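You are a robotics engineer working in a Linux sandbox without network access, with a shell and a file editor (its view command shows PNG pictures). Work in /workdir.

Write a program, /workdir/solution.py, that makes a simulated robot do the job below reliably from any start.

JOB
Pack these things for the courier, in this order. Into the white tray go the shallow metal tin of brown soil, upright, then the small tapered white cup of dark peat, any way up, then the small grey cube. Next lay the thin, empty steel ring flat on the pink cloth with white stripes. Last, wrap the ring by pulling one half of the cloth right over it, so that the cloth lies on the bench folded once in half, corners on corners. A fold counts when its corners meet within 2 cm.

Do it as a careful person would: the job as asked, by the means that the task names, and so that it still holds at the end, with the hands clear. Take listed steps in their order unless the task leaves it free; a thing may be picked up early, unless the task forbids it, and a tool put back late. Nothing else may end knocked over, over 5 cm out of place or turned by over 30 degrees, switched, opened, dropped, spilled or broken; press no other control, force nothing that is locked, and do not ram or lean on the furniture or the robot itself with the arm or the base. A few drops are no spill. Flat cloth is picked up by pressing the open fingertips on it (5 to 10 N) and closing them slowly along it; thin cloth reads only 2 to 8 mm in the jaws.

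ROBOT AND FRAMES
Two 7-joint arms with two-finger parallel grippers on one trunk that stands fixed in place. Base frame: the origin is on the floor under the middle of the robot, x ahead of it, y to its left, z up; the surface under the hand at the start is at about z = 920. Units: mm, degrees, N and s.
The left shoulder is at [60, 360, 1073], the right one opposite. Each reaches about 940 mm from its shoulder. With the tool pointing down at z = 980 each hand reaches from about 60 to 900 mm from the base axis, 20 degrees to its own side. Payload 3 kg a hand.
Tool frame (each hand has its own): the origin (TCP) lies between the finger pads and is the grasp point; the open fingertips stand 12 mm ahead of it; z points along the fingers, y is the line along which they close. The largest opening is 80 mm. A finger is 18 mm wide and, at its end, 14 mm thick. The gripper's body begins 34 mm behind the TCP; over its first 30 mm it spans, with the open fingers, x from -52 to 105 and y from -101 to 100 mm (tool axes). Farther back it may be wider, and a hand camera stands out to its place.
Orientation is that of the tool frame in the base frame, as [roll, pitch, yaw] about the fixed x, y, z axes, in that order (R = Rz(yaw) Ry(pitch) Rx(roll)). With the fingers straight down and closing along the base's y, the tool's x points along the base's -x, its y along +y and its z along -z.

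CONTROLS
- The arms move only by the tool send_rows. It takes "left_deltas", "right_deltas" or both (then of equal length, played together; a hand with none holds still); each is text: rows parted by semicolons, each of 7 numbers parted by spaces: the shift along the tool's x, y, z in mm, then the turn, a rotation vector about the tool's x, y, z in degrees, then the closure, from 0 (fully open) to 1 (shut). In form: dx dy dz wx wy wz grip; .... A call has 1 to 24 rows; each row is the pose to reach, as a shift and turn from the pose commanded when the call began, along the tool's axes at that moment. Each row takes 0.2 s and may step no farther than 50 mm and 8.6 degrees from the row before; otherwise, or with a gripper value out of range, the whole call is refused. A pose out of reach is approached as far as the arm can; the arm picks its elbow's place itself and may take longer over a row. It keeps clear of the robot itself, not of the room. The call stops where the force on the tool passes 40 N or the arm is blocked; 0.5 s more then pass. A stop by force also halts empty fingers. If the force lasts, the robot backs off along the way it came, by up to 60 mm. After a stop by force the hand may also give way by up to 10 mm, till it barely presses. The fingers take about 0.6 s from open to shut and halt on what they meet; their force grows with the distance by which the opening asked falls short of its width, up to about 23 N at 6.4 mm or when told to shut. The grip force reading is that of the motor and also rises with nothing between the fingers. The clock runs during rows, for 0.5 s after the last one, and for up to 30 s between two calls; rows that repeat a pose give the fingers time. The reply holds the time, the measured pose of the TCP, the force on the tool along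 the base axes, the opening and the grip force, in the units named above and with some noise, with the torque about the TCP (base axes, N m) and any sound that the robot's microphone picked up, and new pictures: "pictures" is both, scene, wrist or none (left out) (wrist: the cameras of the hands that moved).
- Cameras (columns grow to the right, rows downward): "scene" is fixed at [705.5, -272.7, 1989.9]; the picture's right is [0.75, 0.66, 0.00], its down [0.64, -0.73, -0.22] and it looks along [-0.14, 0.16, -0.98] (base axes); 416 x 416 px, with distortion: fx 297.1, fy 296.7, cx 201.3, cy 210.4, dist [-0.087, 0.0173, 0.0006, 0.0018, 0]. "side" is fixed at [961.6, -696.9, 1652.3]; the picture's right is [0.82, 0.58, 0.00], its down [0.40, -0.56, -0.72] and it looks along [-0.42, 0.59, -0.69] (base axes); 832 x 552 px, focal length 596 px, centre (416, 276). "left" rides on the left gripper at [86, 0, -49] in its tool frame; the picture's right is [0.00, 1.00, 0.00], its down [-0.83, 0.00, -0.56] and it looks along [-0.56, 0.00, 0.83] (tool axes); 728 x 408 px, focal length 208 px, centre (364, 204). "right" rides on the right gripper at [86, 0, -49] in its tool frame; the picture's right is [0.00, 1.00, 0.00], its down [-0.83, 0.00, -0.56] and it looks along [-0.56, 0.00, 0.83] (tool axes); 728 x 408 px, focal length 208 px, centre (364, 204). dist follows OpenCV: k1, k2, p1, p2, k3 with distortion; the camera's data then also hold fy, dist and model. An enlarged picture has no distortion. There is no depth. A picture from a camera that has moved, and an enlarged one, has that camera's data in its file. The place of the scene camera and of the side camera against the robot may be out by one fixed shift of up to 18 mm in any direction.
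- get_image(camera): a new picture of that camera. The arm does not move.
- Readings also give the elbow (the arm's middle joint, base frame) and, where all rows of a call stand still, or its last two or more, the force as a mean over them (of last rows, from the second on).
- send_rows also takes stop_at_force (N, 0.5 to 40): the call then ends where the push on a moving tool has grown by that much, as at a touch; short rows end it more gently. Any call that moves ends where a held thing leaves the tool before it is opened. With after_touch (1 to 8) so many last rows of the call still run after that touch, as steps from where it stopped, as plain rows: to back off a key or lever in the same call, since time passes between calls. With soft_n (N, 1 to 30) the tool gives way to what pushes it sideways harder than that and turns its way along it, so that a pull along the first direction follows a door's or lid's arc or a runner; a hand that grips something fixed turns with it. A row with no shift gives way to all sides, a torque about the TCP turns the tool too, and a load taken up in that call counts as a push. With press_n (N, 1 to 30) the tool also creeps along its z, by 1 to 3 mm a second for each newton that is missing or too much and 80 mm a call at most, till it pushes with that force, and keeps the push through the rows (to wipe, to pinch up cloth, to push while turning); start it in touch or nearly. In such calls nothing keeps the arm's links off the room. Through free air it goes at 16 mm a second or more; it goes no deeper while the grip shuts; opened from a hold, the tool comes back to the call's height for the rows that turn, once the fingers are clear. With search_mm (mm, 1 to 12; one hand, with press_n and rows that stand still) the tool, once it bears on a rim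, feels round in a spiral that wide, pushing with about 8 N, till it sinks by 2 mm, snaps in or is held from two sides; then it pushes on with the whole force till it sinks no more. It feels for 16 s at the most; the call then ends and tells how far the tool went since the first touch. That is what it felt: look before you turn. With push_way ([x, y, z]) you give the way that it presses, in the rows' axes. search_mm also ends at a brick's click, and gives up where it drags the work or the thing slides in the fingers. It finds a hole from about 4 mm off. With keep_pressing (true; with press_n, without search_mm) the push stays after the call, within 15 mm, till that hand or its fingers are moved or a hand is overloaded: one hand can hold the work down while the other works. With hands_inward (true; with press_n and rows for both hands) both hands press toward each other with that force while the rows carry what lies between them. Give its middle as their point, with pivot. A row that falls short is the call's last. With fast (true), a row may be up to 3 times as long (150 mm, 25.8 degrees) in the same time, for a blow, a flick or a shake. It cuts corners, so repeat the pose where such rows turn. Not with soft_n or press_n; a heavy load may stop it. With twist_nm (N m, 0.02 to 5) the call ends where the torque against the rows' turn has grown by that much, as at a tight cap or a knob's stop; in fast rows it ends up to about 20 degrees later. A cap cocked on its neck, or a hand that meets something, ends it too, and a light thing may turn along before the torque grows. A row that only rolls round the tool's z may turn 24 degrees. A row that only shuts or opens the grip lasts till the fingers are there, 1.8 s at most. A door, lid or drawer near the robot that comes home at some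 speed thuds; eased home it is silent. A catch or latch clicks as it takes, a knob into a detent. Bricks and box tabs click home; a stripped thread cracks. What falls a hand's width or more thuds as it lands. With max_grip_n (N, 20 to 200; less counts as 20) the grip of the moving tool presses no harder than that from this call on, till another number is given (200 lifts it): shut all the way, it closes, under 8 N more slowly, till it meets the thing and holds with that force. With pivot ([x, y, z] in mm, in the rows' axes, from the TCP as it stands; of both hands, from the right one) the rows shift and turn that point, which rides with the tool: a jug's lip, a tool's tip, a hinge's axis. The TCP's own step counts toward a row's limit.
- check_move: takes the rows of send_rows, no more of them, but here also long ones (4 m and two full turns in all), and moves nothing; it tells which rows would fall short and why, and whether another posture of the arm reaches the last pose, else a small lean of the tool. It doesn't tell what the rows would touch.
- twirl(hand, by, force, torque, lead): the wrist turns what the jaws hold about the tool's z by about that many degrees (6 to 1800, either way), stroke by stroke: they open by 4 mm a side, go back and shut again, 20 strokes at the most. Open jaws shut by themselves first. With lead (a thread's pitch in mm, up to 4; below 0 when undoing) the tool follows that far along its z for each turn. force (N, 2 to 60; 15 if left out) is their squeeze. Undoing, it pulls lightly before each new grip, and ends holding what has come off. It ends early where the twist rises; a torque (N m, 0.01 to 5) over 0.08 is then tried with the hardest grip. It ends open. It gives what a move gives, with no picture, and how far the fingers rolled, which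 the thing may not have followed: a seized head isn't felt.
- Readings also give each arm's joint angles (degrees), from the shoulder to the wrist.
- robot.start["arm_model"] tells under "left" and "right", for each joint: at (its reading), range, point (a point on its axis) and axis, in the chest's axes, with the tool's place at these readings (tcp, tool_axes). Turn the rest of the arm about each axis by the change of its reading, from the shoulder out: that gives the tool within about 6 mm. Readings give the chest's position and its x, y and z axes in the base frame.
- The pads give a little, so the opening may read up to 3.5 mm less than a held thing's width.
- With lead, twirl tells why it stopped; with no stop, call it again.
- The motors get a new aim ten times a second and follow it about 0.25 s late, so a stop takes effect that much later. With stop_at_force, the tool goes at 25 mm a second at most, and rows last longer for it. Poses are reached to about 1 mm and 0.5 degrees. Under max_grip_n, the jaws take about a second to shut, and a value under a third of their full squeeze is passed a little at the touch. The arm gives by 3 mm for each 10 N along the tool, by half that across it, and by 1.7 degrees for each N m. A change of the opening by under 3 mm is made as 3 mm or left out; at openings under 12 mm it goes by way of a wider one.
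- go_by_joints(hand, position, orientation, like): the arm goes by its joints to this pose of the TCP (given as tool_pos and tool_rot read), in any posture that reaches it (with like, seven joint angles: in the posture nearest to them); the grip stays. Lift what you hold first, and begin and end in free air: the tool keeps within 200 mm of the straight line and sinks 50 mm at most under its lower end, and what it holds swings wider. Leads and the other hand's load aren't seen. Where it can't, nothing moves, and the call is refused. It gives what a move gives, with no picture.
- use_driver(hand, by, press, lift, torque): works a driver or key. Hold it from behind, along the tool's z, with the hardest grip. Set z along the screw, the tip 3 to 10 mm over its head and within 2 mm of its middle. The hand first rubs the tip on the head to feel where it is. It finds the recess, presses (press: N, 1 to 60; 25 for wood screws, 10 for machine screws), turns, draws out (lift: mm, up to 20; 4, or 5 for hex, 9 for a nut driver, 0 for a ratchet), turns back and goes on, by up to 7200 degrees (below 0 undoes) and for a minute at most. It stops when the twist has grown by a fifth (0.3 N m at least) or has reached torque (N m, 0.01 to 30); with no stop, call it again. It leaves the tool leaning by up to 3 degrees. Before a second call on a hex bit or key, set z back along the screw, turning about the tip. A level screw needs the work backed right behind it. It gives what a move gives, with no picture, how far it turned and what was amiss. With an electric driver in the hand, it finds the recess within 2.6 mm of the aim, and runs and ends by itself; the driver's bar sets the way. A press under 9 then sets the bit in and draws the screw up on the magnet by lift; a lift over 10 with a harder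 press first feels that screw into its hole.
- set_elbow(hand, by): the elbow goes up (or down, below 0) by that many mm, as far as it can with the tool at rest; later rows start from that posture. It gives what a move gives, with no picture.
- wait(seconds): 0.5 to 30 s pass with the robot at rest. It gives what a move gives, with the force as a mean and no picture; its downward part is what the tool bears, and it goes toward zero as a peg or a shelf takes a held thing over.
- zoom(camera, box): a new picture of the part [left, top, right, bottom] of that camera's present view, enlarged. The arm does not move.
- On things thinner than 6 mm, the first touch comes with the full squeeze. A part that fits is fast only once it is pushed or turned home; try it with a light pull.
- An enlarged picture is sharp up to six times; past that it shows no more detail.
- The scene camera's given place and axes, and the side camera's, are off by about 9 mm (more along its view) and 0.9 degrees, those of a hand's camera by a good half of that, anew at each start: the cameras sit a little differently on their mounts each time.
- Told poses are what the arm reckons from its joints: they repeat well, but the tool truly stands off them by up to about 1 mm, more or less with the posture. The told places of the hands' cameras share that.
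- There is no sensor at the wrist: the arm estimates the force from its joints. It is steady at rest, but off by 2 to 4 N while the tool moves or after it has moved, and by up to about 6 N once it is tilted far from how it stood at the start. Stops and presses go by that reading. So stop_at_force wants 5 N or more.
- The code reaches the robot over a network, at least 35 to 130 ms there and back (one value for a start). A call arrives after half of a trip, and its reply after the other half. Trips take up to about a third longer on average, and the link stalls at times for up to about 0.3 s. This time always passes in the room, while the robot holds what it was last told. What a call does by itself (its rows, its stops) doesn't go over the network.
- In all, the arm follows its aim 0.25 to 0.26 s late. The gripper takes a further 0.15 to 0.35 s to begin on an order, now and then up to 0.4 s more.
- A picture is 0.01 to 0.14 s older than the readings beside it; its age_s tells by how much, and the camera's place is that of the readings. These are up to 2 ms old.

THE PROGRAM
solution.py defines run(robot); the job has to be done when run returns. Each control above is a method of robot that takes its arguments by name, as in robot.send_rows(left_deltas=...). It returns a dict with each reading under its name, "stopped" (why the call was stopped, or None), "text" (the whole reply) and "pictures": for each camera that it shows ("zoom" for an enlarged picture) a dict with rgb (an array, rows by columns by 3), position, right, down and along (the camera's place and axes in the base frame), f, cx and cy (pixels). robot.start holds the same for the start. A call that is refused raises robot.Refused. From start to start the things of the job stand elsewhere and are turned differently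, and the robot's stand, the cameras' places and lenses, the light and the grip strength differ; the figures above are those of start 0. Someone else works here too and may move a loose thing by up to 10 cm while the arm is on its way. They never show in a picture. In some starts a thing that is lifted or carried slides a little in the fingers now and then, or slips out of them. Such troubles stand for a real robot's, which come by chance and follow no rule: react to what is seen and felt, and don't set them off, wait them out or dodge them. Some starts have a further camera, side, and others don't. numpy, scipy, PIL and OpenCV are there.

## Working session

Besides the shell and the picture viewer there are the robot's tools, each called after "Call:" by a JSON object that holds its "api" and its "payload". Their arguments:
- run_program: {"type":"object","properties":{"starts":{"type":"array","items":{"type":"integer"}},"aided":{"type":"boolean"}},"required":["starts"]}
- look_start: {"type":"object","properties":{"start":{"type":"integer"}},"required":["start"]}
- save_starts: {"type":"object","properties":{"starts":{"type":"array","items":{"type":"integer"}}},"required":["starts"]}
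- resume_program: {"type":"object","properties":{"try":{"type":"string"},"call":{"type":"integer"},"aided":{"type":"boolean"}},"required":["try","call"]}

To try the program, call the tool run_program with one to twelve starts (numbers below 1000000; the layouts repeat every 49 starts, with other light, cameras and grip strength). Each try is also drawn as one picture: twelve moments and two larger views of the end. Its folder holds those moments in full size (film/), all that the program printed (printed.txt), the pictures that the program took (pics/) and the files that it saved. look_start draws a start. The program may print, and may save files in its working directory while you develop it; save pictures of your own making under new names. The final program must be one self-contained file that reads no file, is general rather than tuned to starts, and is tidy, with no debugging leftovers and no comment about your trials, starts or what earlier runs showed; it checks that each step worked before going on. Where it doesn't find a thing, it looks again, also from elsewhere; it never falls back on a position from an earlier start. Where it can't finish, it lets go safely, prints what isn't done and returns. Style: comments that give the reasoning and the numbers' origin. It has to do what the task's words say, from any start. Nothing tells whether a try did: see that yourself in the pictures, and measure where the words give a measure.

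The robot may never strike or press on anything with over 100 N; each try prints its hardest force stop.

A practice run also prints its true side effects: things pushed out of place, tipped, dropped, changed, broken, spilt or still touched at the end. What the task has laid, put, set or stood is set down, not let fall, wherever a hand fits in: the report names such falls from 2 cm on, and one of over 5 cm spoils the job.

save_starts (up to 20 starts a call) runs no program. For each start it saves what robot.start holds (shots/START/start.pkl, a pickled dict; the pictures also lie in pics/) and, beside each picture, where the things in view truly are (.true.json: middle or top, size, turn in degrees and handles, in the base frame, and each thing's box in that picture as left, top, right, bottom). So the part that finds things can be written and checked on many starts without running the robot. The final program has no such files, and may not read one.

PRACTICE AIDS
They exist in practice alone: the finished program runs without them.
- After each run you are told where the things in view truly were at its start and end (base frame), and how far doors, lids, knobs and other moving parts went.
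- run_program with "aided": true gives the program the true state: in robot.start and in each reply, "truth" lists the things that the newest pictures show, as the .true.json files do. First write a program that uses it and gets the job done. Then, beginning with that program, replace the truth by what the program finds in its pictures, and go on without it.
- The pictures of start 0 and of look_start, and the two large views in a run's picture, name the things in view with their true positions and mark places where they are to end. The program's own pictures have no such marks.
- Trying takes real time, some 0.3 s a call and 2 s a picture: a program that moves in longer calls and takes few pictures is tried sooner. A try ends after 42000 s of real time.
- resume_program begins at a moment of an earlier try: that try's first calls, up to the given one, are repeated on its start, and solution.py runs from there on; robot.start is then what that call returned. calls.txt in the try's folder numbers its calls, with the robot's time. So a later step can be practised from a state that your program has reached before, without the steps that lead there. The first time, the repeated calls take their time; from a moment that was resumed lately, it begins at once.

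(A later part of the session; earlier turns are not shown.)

```bash
cd /workdir/dev; cat e_job.py
```

```text
# ---------------------------------------------------------------- the job

FOUND = 0.42  # things score 0.55 to 0.8 where they are
PARK = {hand: np.array([330, 480 * SIDE[hand], 1220, -45 * SIDE[hand], 10, 80.0]) for hand in HANDS}
# Two stands for the first look, counted from the cloth's middle. They turn the cameras every
# way, which is what tells a mount's errors from the cloth's place.
STANDS = [{"left": (0, 180, 1260, -90, 25, 80), "right": (10, -300, 1260, 20, 15, 80)},
          {"left": (-120, 490, 1270, -10, 12, 80), "right": (0, -80, 1260, 90, 25, 80)}]


class Job:
    def __init__(self, robot):
        self.rig = Rig(robot)
        self.fixed = [Column(hand) for hand in HANDS]
        self.things = {}
        self.cloth = None
        self.ground = None  # the hull of what stands on the bench
        self.way = None  # the way in which the cloth's free half will go

    # ---- looking

    def obstacles(self, without=None):
        return self.fixed + [thing for kind, thing in self.things.items() if kind is not without]

    def ways(self, goals):
        """The moves, one after another, that take the hands to these poses without their meeting."""
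        rig = self.rig
        for least in (0, 150):
            paths = {hand: route(hand, rig.pose[hand], goal, self.obstacles(), least) for hand, goal in goals.items()}
            singly = [{hand: path} for hand, path in paths.items()]
            for stages in [[paths]] + [singly, singly[::-1]] * (len(paths) - 1):
                if rig.can_follow(*stages):
                    return stages
        raise Trouble("the arms find no way there")

    def go(self, goals):
        """Take empty hands to their poses. A hand that is given none gets out of the way."""
        rig = self.rig
        goals = {hand: unwound(hand, goals.get(hand, PARK[hand])) for hand in sorted(HANDS, key=goals.__contains__)}
        for _ in range(3):
            left = {hand: goal for hand, goal in goals.items() if abs(goal - rig.pose[hand]).max() > 5}
            if not left or all(rig.tried(stage) for stage in self.ways(left)):
                return
        raise Trouble("the arms are held up on their way")

    def carry_route(self, hand, kind, load, start, end, before=()):
        """The lowest way that the arm can follow with a load, from one pose to just over another."""
        above = opened(at_height(end, end[2] + CARRY - (kind is not RING) * (TRAY_FLOOR - BENCH)), 0)
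        for least in (0, 60, 100, 150):
            path = route(hand, start, above, self.obstacles(kind), least, load, self.ground)
            if self.rig.can_follow({hand: [*before, start, *path, end]}):
                return path
        raise Trouble(f"the arm finds no way for the {kind.name}")

    def look(self, middle, *hands):
        return [self.rig.view(hand) for hand in hands] + [self.rig.scene_view(middle, 230)]

    def note(self, thing):
        """Keep a thing's place. What lies in the tray goes along with it."""
        tray = self.things.get(TRAY)
        inside = tray and {kind: other for kind, other in {**self.things, thing.kind: thing}.items()
                           if kind is not TRAY and tray.beside(other.xy) < 0}
        if inside and thing.kind is TRAY:
            turn = wrap(thing.yaw - tray.yaw, TRAY.period)
            for kind, other in inside.items():
                self.things[kind] = replace(other, xy=thing.xy + spin(turn) @ (other.xy - tray.xy), yaw=other.yaw + turn)
        self.things[thing.kind] = replace(thing, foot=TRAY_FLOOR if thing.kind in (inside or ()) else BENCH)

    def update(self, views, middle, held=None):
        """Note where the things near this place are now. Returns the kinds that were seen."""
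        seen = []
        for kind in sorted(self.things, key=lambda kind: kind is not TRAY):
            old = self.things[kind]
            if kind is not held and old.beside(middle) < 200:
                new = spot(kind, views, old.xy, 125, old.foot)
                log("  update", kind.name, new.xy, new.yaw, new.score, new.xy - old.xy)
                if new.score > FOUND:
                    self.note(new)
                # A thing that is half hidden matches half as well, but then still best where it was.
                if new.score > FOUND or new.score > FOUND / 2 and norm(new.xy - old.xy) < 8:
                    seen.append(kind)
        return seen

    def survey(self):
        """Calibrate the cameras, and find the cloth, the things and what is in the way."""
        rig = self.rig
        views = [rig.view(hand, rig.reading["pictures"][hand]) for hand in HANDS]
        views.append(rig.scene_view(AREA_MIDDLE, 450))
        for stand in STANDS:
            corners = pink_corners(views, AREA_MIDDLE, AREA_HALF, 3)
            middle = AREA_MIDDLE if corners is None else corners.mean(0)
            rig.move({hand: [np.r_[middle, 0, 0, 0, 0] + pose] for hand, pose in stand.items()})
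            views += [rig.view(hand) for hand in HANDS] + [rig.scene_view(AREA_MIDDLE, 450)]
        share = calibrate(views, middle)
        log("calibrated", share, *[camera.mount for camera in rig.cameras.values()])
        if share < 0.5:
            raise Trouble("the cameras do not agree on the cloth")
        self.cloth = Cloth(views, middle)
        log("corners", self.cloth.corners.ravel())
        rail = find_rail([view for view in views if view.camera is not rig.cameras["scene"]])
        log(rail)
        found = [spot(kind, views, AREA_MIDDLE, AREA_HALF) for kind in (TRAY, TIN, CUP, CUBE, RING)]
        for thing in found:
            log("  found", thing.kind.name, thing.xy, thing.yaw, thing.score)
        self.things = {thing.kind: thing for thing in found if thing.score > FOUND}
        known = [thing.beside for thing in self.things.values()] + ([rail.gap] if rail else [])
        known.append(lambda cells: norm(cells[..., :2] - middle) - 200)
        self.fixed += ([rail] if rail else []) + find_clutter(views, known)
        standing = [*self.things.values(), *([rail] if rail else [])]
        self.ground = ConvexHull([*self.cloth.corners, *(thing.xy for thing in standing)])

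    def search(self, kind):
        """Look for a thing from higher up: round its last place, then all over the bench."""
        places = [self.things[kind].xy] if kind in self.things else []
        views = []
        for number, place in enumerate([*places, *places, *grid((450, 750), (300, 0, -300))]):
            hand = HANDS[int(place[1] < 0)]
            # Each new look is from another side. With a tilt of 25 the camera looks nearly
            # straight down, from 60 mm beside the TCP.
            way = place - SHOULDER[hand][:2]
            stand = SHOULDER[hand][:2] + way * np.clip(norm(way), 330, 600) / norm(way)
            with suppress(Trouble):
                self.go({hand: np.r_[stand, 1150, bearing(way) - SIDE[hand] * 45 * (number % 3), 25, 80]})
            views += self.look(place, hand)
            self.update(views[-2:], place, kind)
            thing = spot(kind, views, place, 190)
            log("  search", kind.name, thing.xy, thing.score)
            if thing.score > FOUND:
                return self.note(thing)
        raise Trouble(f"the {kind.name} is not to be seen")

    def in_place(self, kind):
        thing = self.things[kind]
        if kind is RING:
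            return norm(thing.xy - self.fold().ring_place()) < 20
        return self.things[TRAY].beside(thing.points()).max() < 0

    # ---- moving things

    def places(self, kind):
        """Where the thing may be set down, and the seats that it has to leave free."""
        if kind is RING:
            return np.r_[self.fold().ring_place(), BENCH + 1][None], []
        tray = self.things[TRAY]
        packed = [self.things[other] for other in list(SEATS)[:list(SEATS).index(kind)]]
        later = list(SEATS)[len(packed) + 1:]
        chosen = seats(tray, self.cloth.middle, packed)
        return tray_places(tray, kind), [chosen[other] for other in later]

    def approach(self, kind, failed):
        """Bring a hand over the thing and see that it is still there. Returns the hand and its grip.

        Grips that the arm can't make are added to the failed ones.
        """
        for _ in range(10):
            planned = self.things[kind]
            places, reserved = self.places(kind)
            barred = [(hand, grip[4]) for hand, grip in failed if planned.beside(grip) < 0]
            hand, grip, end = best_transfer(planned, places, self.obstacles(kind), reserved, barred)
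            log("approach", kind.name, hand, grip, end)
            try:
                self.go({hand: at_height(grip, planned.foot + kind.height + HOVER)})
                self.carry_route(hand, kind, load_points(planned, grip), at_height(grip, grip[2] + CARRY), end, [grip])
            except Trouble:
                failed.append((hand, grip))
                continue
            if kind not in self.update(self.look(planned.xy, hand), planned.xy):
                self.search(kind)
                continue
            thing = self.things[kind]
            shift = np.r_[thing.xy - planned.xy, 0, wrap(thing.yaw - planned.yaw, kind.period or 360), 0, 0]
            if abs(shift).max() < 8:
                return hand, grip + shift
        raise Trouble(f"could not get over the {kind.name}")

    def take(self, hand, kind, grip):
        rig = self.rig
        if rig.lower(hand, grip) > 3:
            raise Trouble(f"the hand met something on its way down to the {kind.name}")
        width = rig.jaws(hand, 0, max_grip_n=20 if kind is RING else 200)  # the thin ring gives
        log("width", width)
        # The pads give by up to 3.5 mm, and the cup is gripped a little under its rim.
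        if not -8 < width - 2 * kind.half[0] < 4:
            raise Trouble(f"the jaws read {width:.0f} mm, which is not the {kind.name}")
        rig.load[hand] = load_points(self.things[kind], grip)
        self.carry(hand, kind, [opened(at_height(grip, grip[2] + CARRY), 0)], GENTLE)

    def carry(self, hand, kind, path, pace):
        self.rig.move({hand: path}, pace)
        if self.rig.width(hand) < kind.half[0]:
            raise Trouble(f"the {kind.name} slipped out of the fingers")

    def carry_to(self, hand, kind, pose):
        rig = self.rig
        self.carry(hand, kind, self.carry_route(hand, kind, rig.load[hand], rig.pose[hand], pose), STEADY)

    def put(self, hand, kind, grip):
        """Carry the thing to its place, see that the place is still there, and set it down."""
        rig, thing = self.rig, self.things[kind]
        stepped_back = False
        for _ in range(6):
            places, reserved = self.places(kind)
            pose = best_set_down(hand, thing, grip, places, self.obstacles(kind), reserved)[1]
            if pose is None:
                raise Trouble(f"there is no room to set the {kind.name} down")
            log("put", pose)
            self.carry_to(hand, kind, pose)
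            views = self.look(pose[:2], hand)
            seen = self.update(views, pose[:2], kind)
            if kind is RING and not self.cloth_in_place(views):
                self.find_cloth(views)
            elif kind is not RING and TRAY not in seen and not stepped_back:
                self.carry_to(hand, kind, grip)  # the arm hides the tray: step back for a clear view
                stepped_back = TRAY in self.update(self.look(pose[:2], hand), pose[:2], kind)
                continue
            if norm(self.places(kind)[0].mean(0) - places.mean(0)) > 5:
                stepped_back = False
                continue
            above = rig.pose[hand].copy()
            short = rig.lower(hand, opened(at_height(pose, pose[2] - 1), 0))
            log("short", short)
            if rig.width(hand) < kind.half[0]:
                raise Trouble(f"the {kind.name} slipped out of the fingers")
            if short < 18:  # it may have slid down in the fingers; the tray's rim is 26 mm high
                self.note(holding(thing, grip, pose))
                return self.release(hand, kind, pose[5])
            self.carry(hand, kind, [above], GENTLE)
        raise Trouble(f"the place for the {kind.name} is not clear")

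    def release(self, hand, kind, opening):
        rig = self.rig
        rig.jaws(hand, opening, max_grip_n=200)
        rig.load[hand] = None
        self.rise(hand, kind)

    def rise(self, hand, kind):
        pose = self.rig.pose[hand]
        self.rig.move({hand: [at_height(pose, max(pose[2], BENCH + kind.height + HOVER + 10))]}, (15, 3, 80))

    def recover(self, hand, kind, grip):
        """After a trouble: set down what the hand still holds where it came from, and draw back."""
        rig = self.rig
        if rig.load[hand] is not None and rig.width(hand) > kind.half[0]:
            with suppress(Trouble):
                self.carry(hand, kind, [at_height(rig.pose[hand], max(grip[2] + CARRY, rig.pose[hand][2]))], GENTLE)
                self.carry_to(hand, kind, grip)
                rig.lower(hand, opened(grip, 0))
            if rig.width(hand) > kind.half[0] and rig.pose[hand][2] > grip[2] + 18:
                raise Trouble(f"the {kind.name} can't be set back")
        if rig.load[hand] is not None:
            self.note(replace(self.things[kind], xy=rig.pose[hand][:2].copy()))
        if rig.width(hand) < kind.half[0]:  # empty jaws open only once they are clear of the thing
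            self.rise(hand, kind)
        self.release(hand, kind, grip[5])

    def bring(self, kind):
        """One step of the packing: do it, look at the result, and do it again if need be."""
        for needed in (TRAY, kind):
            if needed not in self.things:
                self.search(needed)
        failed = []
        for _ in range(8):
            if self.in_place(kind):
                return
            hand, grip = self.approach(kind, failed)
            try:
                self.take(hand, kind, grip)
                self.put(hand, kind, grip)
            except Trouble as trouble:
                print(f"Trying again: {trouble}.")
                if self.rig.load[hand] is None or self.rig.width(hand) > kind.half[0]:  # it did not just slip
                    failed.append((hand, grip))
                self.recover(hand, kind, grip)
                self.search(kind)
                continue
            place = self.things[kind].xy
            seen = self.update(self.look(place, hand), place)
            if kind not in seen:
                self.search(kind)
            elif kind is not RING and TRAY not in seen:
                self.search(TRAY)
        if not self.in_place(kind):
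            raise Trouble(f"the {kind.name} would not stay where it was put")

    def pack(self, kind):
        """Put a thing into the tray, after any that should be there already and isn't."""
        for earlier in list(SEATS)[:list(SEATS).index(kind) + 1]:
            self.bring(earlier)

    def lay_ring(self):
        self.choose_fold()
        self.bring(RING)

    # ---- the cloth

    def cloth_in_place(self, views):
        shift = self.cloth.shift(views, self.cloth.middle, 190)
        return shift is not None and norm(shift) < 6

    def find_cloth(self, views=()):
        """Measure the cloth anew, from both sides with the hands that are free."""
        free = [hand for hand in HANDS if self.rig.load[hand] is None]
        middle = self.cloth.middle
        for hand in free:
            x, _, *rest = STANDS[hand == "right"][hand]
            pose = np.r_[middle + (x, SIDE[hand] * (170 if len(free) == 2 else 300)), rest]
            self.rig.move({hand: route(hand, self.rig.pose[hand], unwound(hand, pose), self.obstacles())})
        self.cloth = Cloth([*views, *self.look(middle, *free)], middle)
        log("cloth found", self.cloth.corners.ravel())

    def choose_fold(self):
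        """Choose the easiest fold that the two arms can make without meeting."""
        options = []
        for fold in folds(self.cloth.corners):
            ends = {hand: fold.ends(hand, self.obstacles(RING)) for hand in HANDS}
            # Of two that are alike, rather the one toward the robot.
            options.append((sum(end[0] for end in ends.values()) + 0.1 * fold.way[0], fold, ends))
        options.sort(key=lambda option: option[0])
        for cost, fold, ends in options + options[:1]:
            self.way = fold.way
            log("fold option", cost, fold.way)
            if self.rig.can_follow({hand: [at_height(PARK[hand], 1250)] for hand in HANDS},
                                   {hand: [at_height(ends[hand][1], BENCH + 90)] for hand in HANDS},
                                   {hand: fold.arc(*ends[hand][1:], 0, 180)[::6] for hand in HANDS}):
                return

    def fold(self):
        return max(folds(self.cloth.corners), key=lambda fold: fold.way @ self.way)

    def over_corners(self):
        """Bring both hands over their corners and measure these from near by. Returns the fold."""
        for _ in range(3):
            fold = self.fold()
            self.go({hand: at_height(fold.ends(hand, self.obstacles(RING))[1], BENCH + 90) for hand in HANDS})
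            views = self.look(fold.middle, *HANDS)
            self.update(views, fold.middle)
            if not self.cloth_in_place(views):
                self.find_cloth()
            elif not self.in_place(RING):
                self.bring(RING)
            else:
                for hand in HANDS:
                    edge = fold.pose(hand, fold.source[hand], 0, 0, 0, 0)[:2]
                    fold.inset[hand] -= self.cloth.bulge(views, edge, -fold.way)
                log("insets", fold.inset)
                return fold
        raise Trouble("the cloth and the ring do not lie still")

    def press(self, openings, force):
        """Press the fingertips of both hands on the cloth, for one row at each of these openings."""
        self.rig.play({hand: np.array([opened(self.rig.pose[hand], opening) for opening in openings])
                       for hand in HANDS}, press_n=force)

    def holds_cloth(self):
        log("widths", [self.rig.width(hand) for hand in HANDS])
        return all(self.rig.width(hand) > 0.9 for hand in HANDS)  # it reads 2 mm or more; empty jaws 0.3

    def swing(self, fold, ends, first, last):
        self.rig.play({hand: steps([self.rig.pose[hand], *fold.arc(*ends[hand], first, last)], STEADY)
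                       for hand in HANDS})

    def smooth(self, fold):
        """Let go, stroke the tabs open with the rear fingers, and press their bends flat."""
        rig = self.rig
        start = {hand: rig.pose[hand].copy() for hand in HANDS}

        def move(pace, *points):
            rig.move({hand: [np.r_[pose[:2] + along * fold.way, CLOTH_TOP + 12 + up, pose[3:5], opening]
                             for along, up, opening in points] for hand, pose in start.items()}, pace)

        # The rear fingertip goes from 20 mm behind the TCP to near the bend, 7 mm over the lower layer.
        move((10, 3, 12), (0, 13, 40))
        move((14, 3, 30), (0, 7, 40), (47, 7, 40), (47, 31, 40))
        move((14, 3, 15), (fold.LEAD, 31, 40), (fold.LEAD, 31, 0), (fold.LEAD, 3, 0))
        self.press([0] * 4, 7)
        move((20, 3, 30), (fold.LEAD, 66, 0))
        move(STEADY, (fold.LEAD, 66, 30))

    def pull_over(self):
        """One try at the fold. Returns it with its corners as last seen, or None if a grip failed."""
        rig, fold = self.rig, self.over_corners()
        ends = {hand: fold.ends(hand, self.obstacles(RING))[1:] for hand in HANDS}
        log("fold", ends)
        rig.move({hand: [at_height(ends[hand][0], fold.PINCH_Z + 4)] for hand in HANDS}, STEADY)
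        self.press([fold.OPENING] * 5, 7)
        self.press([*np.linspace(fold.OPENING, 0, 9)[1:], 0], 7)
        if self.holds_cloth():
            self.swing(fold, ends, 20, 90)
        if self.holds_cloth():
            # The pinch has dragged the cloth, by some 12 mm.
            views = self.look(fold.middle, *HANDS)
            for hand in HANDS:
                shift = self.cloth.shift(views, fold.target[hand])
                shift = -12 * fold.way if shift is None else shift
                ends[hand][1][:2] += shift
                fold.target[hand] = fold.target[hand] + shift
            self.swing(fold, ends, 100, 180)
        if self.holds_cloth():
            self.smooth(fold)
            return fold
        # Lay the cloth open again with whichever hand still has it.
        pinch, release = ends["left"]
        gone = np.clip((rig.pose["left"] - pinch)[:2] @ fold.way / norm((release - pinch)[:2]), 0, 1)
        if gone > 0.02:
            self.swing(fold, ends, np.degrees(np.arccos(1 - 2 * gone)), 20)
            rig.move({hand: [opened(at_height(ends[hand][0], fold.RELEASE_Z), 0)] for hand in HANDS}, STEADY)
        rig.move({hand: [opened(rig.pose[hand], 30), opened(at_height(rig.pose[hand], BENCH + 80), 30)]
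                  for hand in HANDS}, (20, 3, 12))
        return None

    def fold_misses(self, fold):
        """By how much the corners on each side miss each other, as seen from straight above."""
        middle = fold.middle + 75 * fold.way
        self.go({hand: fold.pose(hand, fold.target[hand], -70, BENCH + 170, 20, 30) for hand in HANDS})
        views = self.look(middle, *HANDS)
        misses = []
        for hand in HANDS:
            outward, target = SIDE[hand] * fold.left, fold.target[hand]
            corner = cloth_corner(views, target, outward + fold.way)
            crease = cloth_corner(views, target - 145 * fold.way, outward - fold.way)
            log("folded", hand, corner, crease, target)
            if corner is None or crease is None:
                return [np.inf]
            # A top corner that falls short hides in the outline, but the crease gives it away: of
            # the side's length, what isn't in the lower layer or the bend (10 mm) is in the upper.
            over = self.cloth.side - 10 - 2 * (target - crease) @ fold.way
            misses.append(max(norm(corner - target), abs(over)))
            log("  over", over, "outline", corner - target)
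        return misses

    def wrap_ring(self):
        for _ in range(4):
            if fold := self.pull_over():
                miss = max(self.fold_misses(fold))
                if miss > 20:
                    raise Trouble(f"the cloth's corners miss each other by {miss:.0f} mm")
                return
            print("Trying again: a hand lost the cloth.")
            self.find_cloth()
        raise Trouble("the fingers would not hold the cloth")

    def let_go(self):
        """Set down whatever is still held, open the jaws and raise the hands."""
        rig = self.rig
        for hand in HANDS:
            if rig.pose[hand][5] == 0:
                short = rig.lower(hand, at_height(rig.pose[hand], BENCH + 18))
                if short > 3 and not rig.reading["stopped"]:
                    print(f"The {hand} hand can't set down what it holds, and keeps hold of it.")
                    continue
                rig.jaws(hand, min(rig.width(hand) + 20, 80))
            if rig.pose[hand][2] < BENCH + 150:
                rig.play({hand: steps([rig.pose[hand], at_height(rig.pose[hand], BENCH + 170)], STEADY)})


def run(robot):
    job = Job(robot)
    todo = [("finding the things", job.survey),
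            ("the tin into the tray", lambda: job.pack(TIN)),
            ("the cup into the tray", lambda: job.pack(CUP)),
            ("the cube into the tray", lambda: job.pack(CUBE)),
            ("the ring onto the cloth", job.lay_ring),
            ("the fold over the ring", job.wrap_ring)]
    try:
        while todo:
            todo[0][1]()
            print(f"Done: {todo.pop(0)[0]}.")
    except (Trouble, robot.Refused) as trouble:
        print(f"Not done: {'; '.join(name for name, _ in todo)}. Reason: {trouble}.")
    job.let_go()
```

```bash
cd /workdir/dev; cat wrap.py x_fold.py rep.py replay.py t_snap.py build.py ed.py; cat variants.json; cat fold_results.txt; cat ../solution.py; ls ../runs
```

```text
"""Dev wrapper: runs the concatenated parts, logs to log.txt and records the replies."""
import contextlib, pickle, time, traceback, numpy as np, gzip
def source():
    return ''.join(open('/workdir/dev/'+f).read() for f in('a_base.py','b_see.py','c_arm.py','d_plan.py','e_job.py'))
def fmt(x):
    if isinstance(x,(float,np.floating)): return '%.2f'%x
    return str(x)
def log(*a): print(*map(fmt,a),flush=True)
class Rec:
    def __init__(s,robot,replay=None):
        s.old=pickle.load(open(replay[0],'rb'))[:replay[1]+1] if replay else []
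        s.robot=robot; s.start=s.old[0][2] if replay else robot.start; s.Refused=robot.Refused; s.calls=[('start',{},dict(s.start))]; s.truth={}; s.t(s.start)
    def t(s,r):
        for t in r.get('truth',[]):
            if 'centre' not in t: continue
            o=s.truth.get(t['name']); c=np.array(t.get('own_corners',t['centre'])).ravel()
            if o is None or abs(o-c).max()>2.5:
                if o is not None or t['name'] in('wet soil tin','peat crucible','test mortar cube','specimen ring','sample tray','dish cloth'):
                    log('      TRUTH',t['name'],c,*(['yaw %s tilt %s'%(t.get('yaw'),t.get('tilt'))] if 'yaw' in t else []))
                s.truth[t['name']]=c
    def __getattr__(s,name):
        def call(**k):
            if len(s.calls)<len(s.old):
                assert s.old[len(s.calls)][0]==name,(len(s.calls),name,s.old[len(s.calls)][0]); r=s.old[len(s.calls)][2]
            else:
                if len(s.calls)==len(s.old): log('=== LIVE')
                r=getattr(s.robot,name)(**k)
            s.calls.append((name,k,dict(r))); n=len(s.calls)-1
            if name=='send_rows':
                extra=[l for l in r['text'].split('\n') if not l.startswith(('left_','right_','chest','clock')) and 'allow a turn' not in l]
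                H=[h for h in('left','right') if h+'_deltas' in k]
                log('    #%d t%.1f'%(n,r['clock']),'rows',k[H[0]+'_deltas'].count(';')+1,*['%s %s F%s w%.1f g%.0f'%(h[0],np.array(r[h+'_tool_pos']),np.array(r[h+'_force']).round(0),r[h+'_grip_width'],r[h+'_grasp_force']) for h in H],(r['stopped'] or '')[:70],*[e for e in extra if e!=r['stopped']])
            elif name=='check_move': log('    #%d check'%n,r['text'])
            s.t(r)
            return r
        return call
def go(robot,entry='run',replay=None):
    np.set_printoptions(precision=1,suppress=True,linewidth=220)
    with open('log.txt','w') as f, contextlib.redirect_stdout(f):
        src=open('/workdir/dev/frozen.txt').read(); G={'log':log,'__name__':'__main__'}; exec(compile(src,'sol','exec'),G); open('sol.txt','w').write(src)
        rec=Rec(robot,replay); t=time.time(); end='ok'
        try: (G[entry] if isinstance(entry,str) else lambda r:entry(r,G))(rec)
        except Exception as e: traceback.print_exc(file=f); end=repr(e)
        log('wall',time.time()-t,'cpu',time.process_time())
        pickle.dump(rec.calls,open('calls.pkl','wb'))
    print(end,*[l for l in open('log.txt') if l.startswith(('Trying','Not done','Done'))])
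if __name__=='__main__': compile(source(),'x','exec'); open('/workdir/dev/frozen.txt','w').write(source()); print('frozen')
"""Fold experiments with the truth, ring included. Variants are drawn in turn from variants.json."""
import json, fcntl, os, types, numpy as np, cv2
def draw():
    with open('/workdir/dev/variants.json','r+') as f:
        fcntl.flock(f,fcntl.LOCK_EX); L=json.load(f); s=os.getcwd().split('start')[-1]
        if isinstance(L,dict): return L[s]
        v=L[0]; f.seek(0); f.truncate(); json.dump(L[1:]+L[:1],f)
    return v
BULGE={(3,2):3.8,(2,3):1.4,(1,2):.7,(2,1):1,(0,1):-2,(1,0):-.3,(3,0):-2,(0,3):-3}
STD=[['m',0,13,40,0],['m',0,7,40,0],['m',47,7,40,0],['m',47,31,40,0],['m',36,31,0,0],['m',36,3,0,0],['p',7],['m',36,66,0,0]]
def entry(robot,G):
    globals().update({k:v for k,v in G.items() if not k.startswith('__')})
    P=dict(inset=17,side=30,opening=28,z=947,lead=36,ring=42,arc=105,pinch=7,way=None,seq=STD,snap=1)
    v=draw(); P.update(v); log('VARIANT',v)
    job=Job(robot); rig=job.rig
    def corners(): return robot.truth['dish cloth'].reshape(4,3).copy()
    K=corners(); order=np.argsort(bearing(K[:,:2]-K[:,:2].mean(0)))
    Fold.EDGE_INSET,Fold.SIDE_INSET,Fold.OPENING,Fold.RELEASE_Z,Fold.LEAD,Fold.ARC=P['inset'],P['side'],P['opening'],P['z'],P['lead'],P['arc']
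    Fold.ring_place=lambda s:s.middle+P['ring']*s.way
    T={t['name']:t for t in robot.start['truth']}
    job.things={k:Thing(k,np.array(T[n]['centre'][:2],float),T[n].get('yaw',0)) for k,n in ((RING,'specimen ring'),(TRAY,'sample tray'))}
    job.cloth=types.SimpleNamespace(corners=K[order,:2],middle=K[:,:2].mean(0)); job.ground=ConvexHull([*K[:,:2],*(t.xy for t in job.things.values())])
    def update(*a):
        if rig.load['left'] is None and rig.load['right'] is None: job.things[RING]=Thing(RING,robot.truth['specimen ring'][:2].astype(float))
        return list(job.things)
    job.update=job.search=update; job.look=lambda *a:[]; job.cloth_in_place=lambda v:True
    job.way=heading(P['way']) if P['way'] is not None else min(folds(K[order,:2]),key=lambda f:sum(f.ends(h,job.fixed)[0] for h in HANDS)+0.1*f.way[0]).way
    if P['ring']: job.bring(RING)
    fold=job.fold()
    src={h:norm(K[:,:2]-fold.source[h]).argmin() for h in HANDS}; tgt={h:norm(K[:,:2]-fold.target[h]).argmin() for h in HANDS}
    for h,o in (HANDS,HANDS[::-1]): fold.inset[h]-=BULGE[src[h],src[o]]
    ends={h:list(fold.ends(h,job.fixed)[1:]) for h in HANDS}
    out=[]; ims=[]
    def note(name,ref=None,snap=False):
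        for t in rig.reading['truth']:
            if 'own_corners' in t: K=np.array(t['own_corners'])
        s=name.ljust(16)
        for h in HANDS:
            base=K[tgt[h],:2] if ref is None else ref[h][:2]; d=K[src[h],:2]-base
            s+='|%4.0f %3.0f %3.0f '%(d@fold.way,d@fold.left*SIDE[h],K[src[h],2]-921)
            if ref is None: s+='=%.0f '%norm(K[src[h]]-K[tgt[h]])
        out.append(s); log(s)
        if snap and P['snap']:
            im=np.vstack([cv2.resize(robot.zoom(camera=h,box=[214,110,514,278])['pictures']['zoom']['rgb'],(300,168),interpolation=cv2.INTER_AREA)[:,::SIDE[h]] for h in HANDS]).copy()
            cv2.putText(im,name,(3,12),0,0.45,(0,255,0),1); ims.append(im)
        return K
    job.go({h:at_height(ends[h][0],BENCH+60) for h in HANDS})
    rig.move({h:[at_height(ends[h][0],fold.PINCH_Z+4)] for h in HANDS},STEADY)
    job.press([fold.OPENING]*5,P['pinch'])
    job.press([*np.linspace(fold.OPENING,0,9)[1:],0],P['pinch'])
    job.swing(fold,ends,20,90); K=note('top',{h:rig.pose[h] for h in HANDS})
    for h in HANDS: ends[h][1][:2]+=K[tgt[h],:2]-fold.target[h]
    job.swing(fold,ends,100,180)
    base={h:rig.pose[h].copy() for h in HANDS}; note('land',base,True)
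    for step in P['seq']:
        if step[0] in 'mMq':
            _,a,up,o,w=step
            rig.move({h:[np.r_[base[h][:2]+a*fold.way+w*SIDE[h]*fold.left,CLOTH_TOP+12+up,base[h][3:5],o]] for h in HANDS},(14,3,12))
        elif step[0]=='p': job.press([rig.pose['left'][5]]*4,step[1])
        if step[0]!='q': note(' '.join(map(str,step)),base,True)
    note('MISS')
    if ims: cv2.imwrite('snaps.png',np.hstack(ims)[...,::-1])
    with open('/workdir/dev/fold_results.txt','a') as f:
        f.write('== %s way %.0f src %s %s\n'%(os.getcwd().split('/')[-1],bearing(fold.way),[int(src[h]) for h in HANDS],{k:x for k,x in v.items() if k!='seq'})+'\n'.join(out)+'\n')
"""Short report on a batch: python rep.py 018"""
import sys,glob,pickle,shutil,numpy as np,os
np.set_printoptions(precision=0,suppress=True,linewidth=200)
for d in sorted(glob.glob('/workdir/runs/%s_*'%sys.argv[1])):
    s=int(d.split('start')[1]); L=open(d+'/log.txt').read().split('\n')
    print('==',s,'(layout %d)'%(s%49),'done',sum(l.startswith('Done') for l in L),'calls',max([0]+[int(l.split()[0][1:]) for l in L if l.startswith('    #')]),[l for l in L if l.startswith('wall')])
    for l in L:
        if l.startswith(('Trying','Not done','Traceback','insets','  over','widths','short','cloth found')) or 'Error' in l or ('stopped' in l and 'force on the tool changed' not in l and 'left the tool' not in l) or 'out of reach' in l:
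            if l.startswith('short') and float(l.split()[1])<3: continue
            if l.startswith('widths') and min(eval(l[7:]))>1.4: continue
            print('   ',l.replace('np.float64','')[:170])
    print('    checks failed',sum('check' in l and 'fall short' in l for l in L))
    if os.path.exists(d+'/calls.pkl'):
        shutil.copy(d+'/calls.pkl','/workdir/data/runs/%s_%d.pkl'%(sys.argv[1],s))
        C=pickle.load(open(d+'/calls.pkl','rb')); K=[t['own_corners'] for c in C for t in c[2].get('truth',[]) if 'own_corners' in t]
        if K:
            K=np.array(K[-1]); P=min([[(0,1),(2,3)],[(0,2),(1,3)],[(0,3),(1,2)]],key=lambda p:sum(np.linalg.norm(K[a]-K[b]) for a,b in p))
            print('    TRUE MISS',[(K[a]-K[b],round(np.linalg.norm(K[a]-K[b]),1)) for a,b in P].__repr__().replace('array','').replace('np.float64',''))
"""Offline: rebuild calibrated views for each picture of a recorded run."""
import pickle, numpy as np, cv2, wrap
from common import sheet
G={'log':lambda *a:None,'__name__':'__main__'}; exec(wrap.source(),G); globals().update({k:v for k,v in G.items() if k not in('wrap','__name__')}); wrapa=G['wrap']
np.set_printoptions(precision=1,suppress=True,linewidth=200)
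def views_of(path):
    C=pickle.load(open(path,'rb'))
    class R: start=C[0][2]
    rig=Rig(R); V={}
    first=[rig.view(h,C[0][2]['pictures'][h]) for h in HANDS]
    for n,(name,k,r) in enumerate(C):
        if 'left_tool_pos' in r: rig.note(r)
        if name=='get_image' and k['camera'] in HANDS: V[n]=rig.view(k['camera'],r['pictures'][k['camera']])
        if name=='zoom': V[n]=View(rig.cameras[k['camera']],r['pictures']['zoom'],rig.parts())
        if n==9:
            S=first+list(V.values()); calibrate(S,pink_corners(S,AREA_MIDDLE,AREA_HALF,3).mean(0))
    return C,V
def up(im): return np.ascontiguousarray(im.transpose(1,0,2)[::-1,::-1] if im.ndim==3 else im.T[::-1,::-1])
import sys,glob,cv2,numpy as np
from common import sheet
ims=[cv2.imread(f'/workdir/runs/{sys.argv[1]}_start{s}/snaps.png')[...,::-1] for s in sys.argv[2:]]
sheet(ims,1,'/workdir/view/a.png')
"""Concatenate the parts, drop the dev log lines, write /workdir/dev/final.py (copy it to solution.py by hand)."""
import re, ast, wrap
src=wrap.source(); lines=src.split('\n'); drop=set()
class V(ast.NodeVisitor):
    def generic_visit(s,n):
        for f in('body','orelse'):
            b=getattr(n,f,None)
            if isinstance(b,list):
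                logs=[x for x in b if isinstance(x,ast.Expr) and isinstance(x.value,ast.Call) and getattr(x.value.func,'id','')=='log']
                for x in logs: drop.update(range(x.lineno-1,x.end_lineno))
                if logs and len(logs)==len(b): drop.update(range(n.lineno-1,n.end_lineno))
        super().generic_visit(n)
V().visit(ast.parse(src))
out='\n'.join(l for i,l in enumerate(lines) if i not in drop)
out=re.sub(r'\n{4,}','\n\n\n',out); out=re.sub(r'(?<=[^\n])\n\n(?=(class|def) )','\n\n\n',out)
compile(out,'x','exec'); open('final.py','w').write(out); print(len(out.split('\n')),'lines, longest',max(map(len,out.split('\n'))))
def sub(s,a,b,new):
    assert s.count(a)==1,(s.count(a),a)
    i=s.index(a); j=s.index(b,i+1) if b else len(s); return s[:i]+new+s[j:]
def rep(s,a,b):
    assert s.count(a)==1,(s.count(a),a); return s.replace(a,b)
class F:
    def __init__(s,n): s.n='/workdir/dev/'+n; s.s=open(s.n).read()
    def __enter__(s): return s
    def __exit__(s,t,*a):
        if t is None: open(s.n,'w').write(s.s)
    def sub(s,*a): s.s=sub(s.s,*a)
    def rep(s,*a): s.s=rep(s.s,*a)
{"0": {"way": 44, "seq": [["m", 0, 13, 40, 0], ["q", 0, 7, 40, 0], ["m", 25, 7, 40, 0], ["m", 47, 7, 40, 0], ["q", 47, 31, 40, 0], ["q", 36, 31, 0, 0], ["q", 36, 3, 0, 0], ["p", 7], ["m", 36, 50, 0, 0]]}, "49": {"way": 44, "seq": [["m", 0, 13, 40, 0], ["q", 0, 6, 40, 0], ["m", 47, 6, 40, 0], ["m", 67, 5, 40, 0], ["p", 7], ["m", 67, 50, 40, 0]]}, "1": {"seq": [["m", 0, 13, 40, 0], ["q", 0, 7, 40, 0], ["m", 25, 7, 40, 0], ["m", 47, 7, 40, 0], ["q", 47, 31, 40, 0], ["q", 36, 31, 0, 0], ["q", 36, 3, 0, 0], ["p", 7], ["m", 36, 50, 0, 0]]}, "50": {"seq": [["m", 0, 13, 40, 0], ["q", 0, 6, 40, 0], ["m", 47, 6, 40, 0], ["m", 67, 5, 40, 0], ["p", 7], ["m", 67, 50, 40, 0]]}}== 019_start50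 way 179 src [3, 2] {}
top             | -10  28 102 |  -5  27 112 
land            | -11  28   9 |  -5  28  17 
m 0 13 40 0     |  15  28  19 |   0  16  30 
m 47 6 40 0     |  38  27   7 |  36  23  12 
m 67 5 40 0     |  38  28   4 |  44  22   4 
p 7             |  38  27   4 |  44  22   2 
m 67 50 40 0    |  37  28   5 |  42  22   7 
MISS            | -14  -5   5 =16 |  -6  -5   7 =10 
== 019_start1 way 179 src [3, 2] {}
top             | -10  26 100 |   6  26 111 
land            | -12  26   9 |   5  27  15 
m 0 13 40 0     |  17  25  20 |   6  19  30 
m 25 7 40 0     |  35  26  11 |  37  22   8 
m 47 7 40 0     |  38  26   5 |  39  22   7 
p 7             |  37  25   4 |  42  20   2 
m 36 50 0 0     |  37  27   5 |  42  22   4 
MISS            | -15  -6   5 =17 |  -6  -4   4 =8 
== 019_start0 way 44 src [1, 2] {'way': 44}
top             | -12  28 103 |  -8  29 103 
land            | -12  27   8 |  -7  29   7 
m 0 13 40 0     |  20  26  22 |  18  24  20 
m 25 7 40 0     |  27  26  19 |  24  24  20 
m 47 7 40 0     |  40  25   4 |  39  23   8 
p 7             |  39  24   3 |  40  23   4 
m 36 50 0 0     |  37  25   8 |  38  24   9 
MISS            | -18  -8   8 =21 | -11  -2   9 =14 
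== 019_start49 way 44 src [1, 2] {'way': 44}
top             | -11  28 103 |  -9  29 104 
land            | -12  28   9 |  -9  30  11 
m 0 13 40 0     |  21  25  21 |  20  26  20 
m 47 6 40 0     |  41  24   7 |  40  26   6 
m 67 5 40 0     |  42  24   2 |  41  26   4 
p 7             |  42  22   2 |  41  26   4 
m 67 50 40 0    |  41  24   8 |  38  26  10 
MISS            | -13 -11   8 =19 | -10  -1  10 =14 
import sys; sys.path.insert(0,'/workdir/dev')
import wrap, x_fold
def run(robot):
    wrap.go(robot, x_fold.entry)
003_start1
004_start1
004_start39
005_start1
005_start13
005_start6
005_start7
006_start0
006_start16
006_start28
006_start32
006_start34
006_start39
006_start5
006_start6
007_start34
008_start1
009_start1
010_start1
011_start1
012_start0
012_start23
012_start34
013_start0
013_start12
013_start16
013_start34
014_start0
014_start1
014_start16
014_start49
014_start50
014_start65
015_start1
015_start148
015_start197
015_start246
015_start50
015_start99
016_start1
016_start148
016_start197
016_start246
016_start50
016_start99
017_start1
017_start148
017_start197
017_start295
017_start50
017_start99
018_start114
018_start246
018_start76
018_start83
018_start88
018_start98
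019_start0
019_start1
019_start49
019_start50
```

```bash
cd /workdir; grep -h "^calibrated" runs/01[2-8]*/log.txt | cut -c1-16 | tr '\n' ' '; echo; grep -h -B2 -A1 "left the tool" runs/018*/log.txt | cut -c1-170 | head -40; cat dev/t_plan.py dev/common.py
```

```text
calibrated 0.85  calibrated 0.87  calibrated 0.80  calibrated 0.85  calibrated 0.87  calibrated 0.93  calibrated 0.81  calibrated 0.89  calibrated 0.83  calibrated 0.70  calibrated 0.81  
put [567.3 125.3 943.  -80.    0.   70. ]
    #18 check every row is in reach
    #19 t26.8 rows 10 l [511.2 192.8 983.5] F[-1. -0. -0.] w9.9 g0 stopped in row 6 (left hand): the held thing left the tool; the comman
      TRUTH wet soil tin [515. 204. 938.] yaw 33.0 tilt 0
Trying again: a move was cut short (stopped in row 6 (left hand): the held thing left the tool; the commanded pose is now the measured one).
    #20 t27.9 rows 3 l [ 510.9  192.9 1003.2] F[ 0. -0.  0.] w0.0 g24 
--
    #50 t65.4 rows 1 l [422.5 290.9 955. ] F[ 2. -1. -2.] w50.2 g31 
width 50.20
    #51 t66.8 rows 6 l [ 423.4  291.1 1000.2] F[ 1. -1. -0.] w40.2 g0 stopped in row 6 (left hand): the held thing left the tool; the comman
Trying again: a move was cut short (stopped in row 6 (left hand): the held thing left the tool; the commanded pose is now the measured one).
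    #52 t67.6 rows 1 l [423.5 291.  999.9] F[ 1. -1. -0.] w0.0 g23 
--
    #69 t100.8 rows 1 l [729.8  19.5 936.4] F[2. 0. 0.] w63.4 g20 
width 63.40
    #70 t102.3 rows 6 l [729.3  17.6 980.7] F[ 2. -1. -1.] w53.3 g0 stopped in row 6 (left hand): the held thing left the tool; the comman
      TRUTH specimen ring [732.  15. 930.] yaw 84.0 tilt 0
Trying again: a move was cut short (stopped in row 6 (left hand): the held thing left the tool; the commanded pose is now the measured one).
    #71 t103.1 rows 1 l [729.3  17.8 980.7] F[ 2. -1. -1.] w33.5 g0 
import sys,time
from common import *
exec(''.join(open(f).read() for f in('a_base.py','b_see.py','c_arm.py','d_plan.py')))
NAMES={TIN:'wet soil tin',CUP:'peat crucible',CUBE:'test mortar cube',RING:'specimen ring',TRAY:'sample tray'}
np.set_printoptions(precision=0,suppress=True,linewidth=200)
def world(s):
    T=load(s)[1]; b=T['island right side']; E=spin(b['yaw']+90)
    rail=Rail(np.array(b['top'][:2])+E@[-233,504],b['yaw']+90)
    return {k:Thing(k,np.array(T[n]['centre'][:2]),T[n].get('yaw',0)) for k,n in NAMES.items()},[rail,Column('left'),Column('right')],np.array(T['dish cloth']['own_corners'])[:,:2]
def gap(pose,obs,load=None):
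    P=hand_points(pose[...,5].max()); P=P if load is None else np.vstack([P,load])
    return min(o.gap(carried(P,pose)).min() for o in obs)
if __name__=='__main__':
  for s in [int(a) for a in sys.argv[1:]] or starts():
    th,fixed,K=world(s); plan=seats(th[TRAY],K.mean(0),[]); line='%2d'%s
    K=K[np.argsort(bearing(K-K.mean(0)))]
    for k in (TIN,CUP,CUBE,RING):
        obs=fixed+[t for q,t in th.items() if q is not k]
        if k is RING:
            F=[(sum(f.ends(h,obs)[0] for h in HANDS)+0.1*f.way[0],f) for f in folds(K)]
            c,f=min(F,key=lambda x:x[0]); places=np.r_[f.ring_place(),921][None]
            line+=' FOLD %s way %.0f %s'%(np.array([x[0] for x in F]),bearing(f.way),np.array([p[4] for h in HANDS for p in f.ends(h,obs)[1:]]))
        else:
            plan.pop(k); places=tray_places(th[TRAY],k)
        h,g,d=best_transfer(th[k],places,obs,list(plan.values()),())
        L=load_points(th[k],g)
        line+=' |%s t%.0f o%.0f s%.0f g%.0f/%.0f'%(h[0],g[4],norm(g[:2]-th[k].xy),norm(wrist(h,g)-SHOULDER[h]),min(99,gap(g,obs)),min(99,gap(d,obs,L)))
        th[k]=holding(th[k],g,d)
    print(line)
import pickle, json, glob, numpy as np, cv2, os
def load(s):
    d=pickle.load(open(f'/workdir/shots/{s}/start.pkl','rb'))
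    T={}
    for f in glob.glob(f'/workdir/shots/{s}/pics/*.true.json'):
        for t in json.load(open(f))['things']:
            T[t['name']]=t
    return d,T
def starts():
    return sorted(int(x) for x in os.listdir('/workdir/shots'))
def sheet(ims,cols,path):
    h=max(i.shape[0] for i in ims); w=max(i.shape[1] for i in ims)
    rows=(len(ims)+cols-1)//cols
    S=np.zeros((rows*h,cols*w,3),np.uint8)
    for k,i in enumerate(ims):
        if i.ndim==2: i=np.dstack([i]*3)
        S[k//cols*h:k//cols*h+i.shape[0],k%cols*w:k%cols*w+i.shape[1]]=i
    cv2.imwrite(path,S[...,::-1])
def pic(path):
    p=json.load(open(path[:-4]+'.json'))
    for k in ('position','right','down','along','dist'):
        if k in p: p[k]=np.array(p[k],float)
    p['rgb']=cv2.imread(path)[...,::-1].copy()
    return p
```

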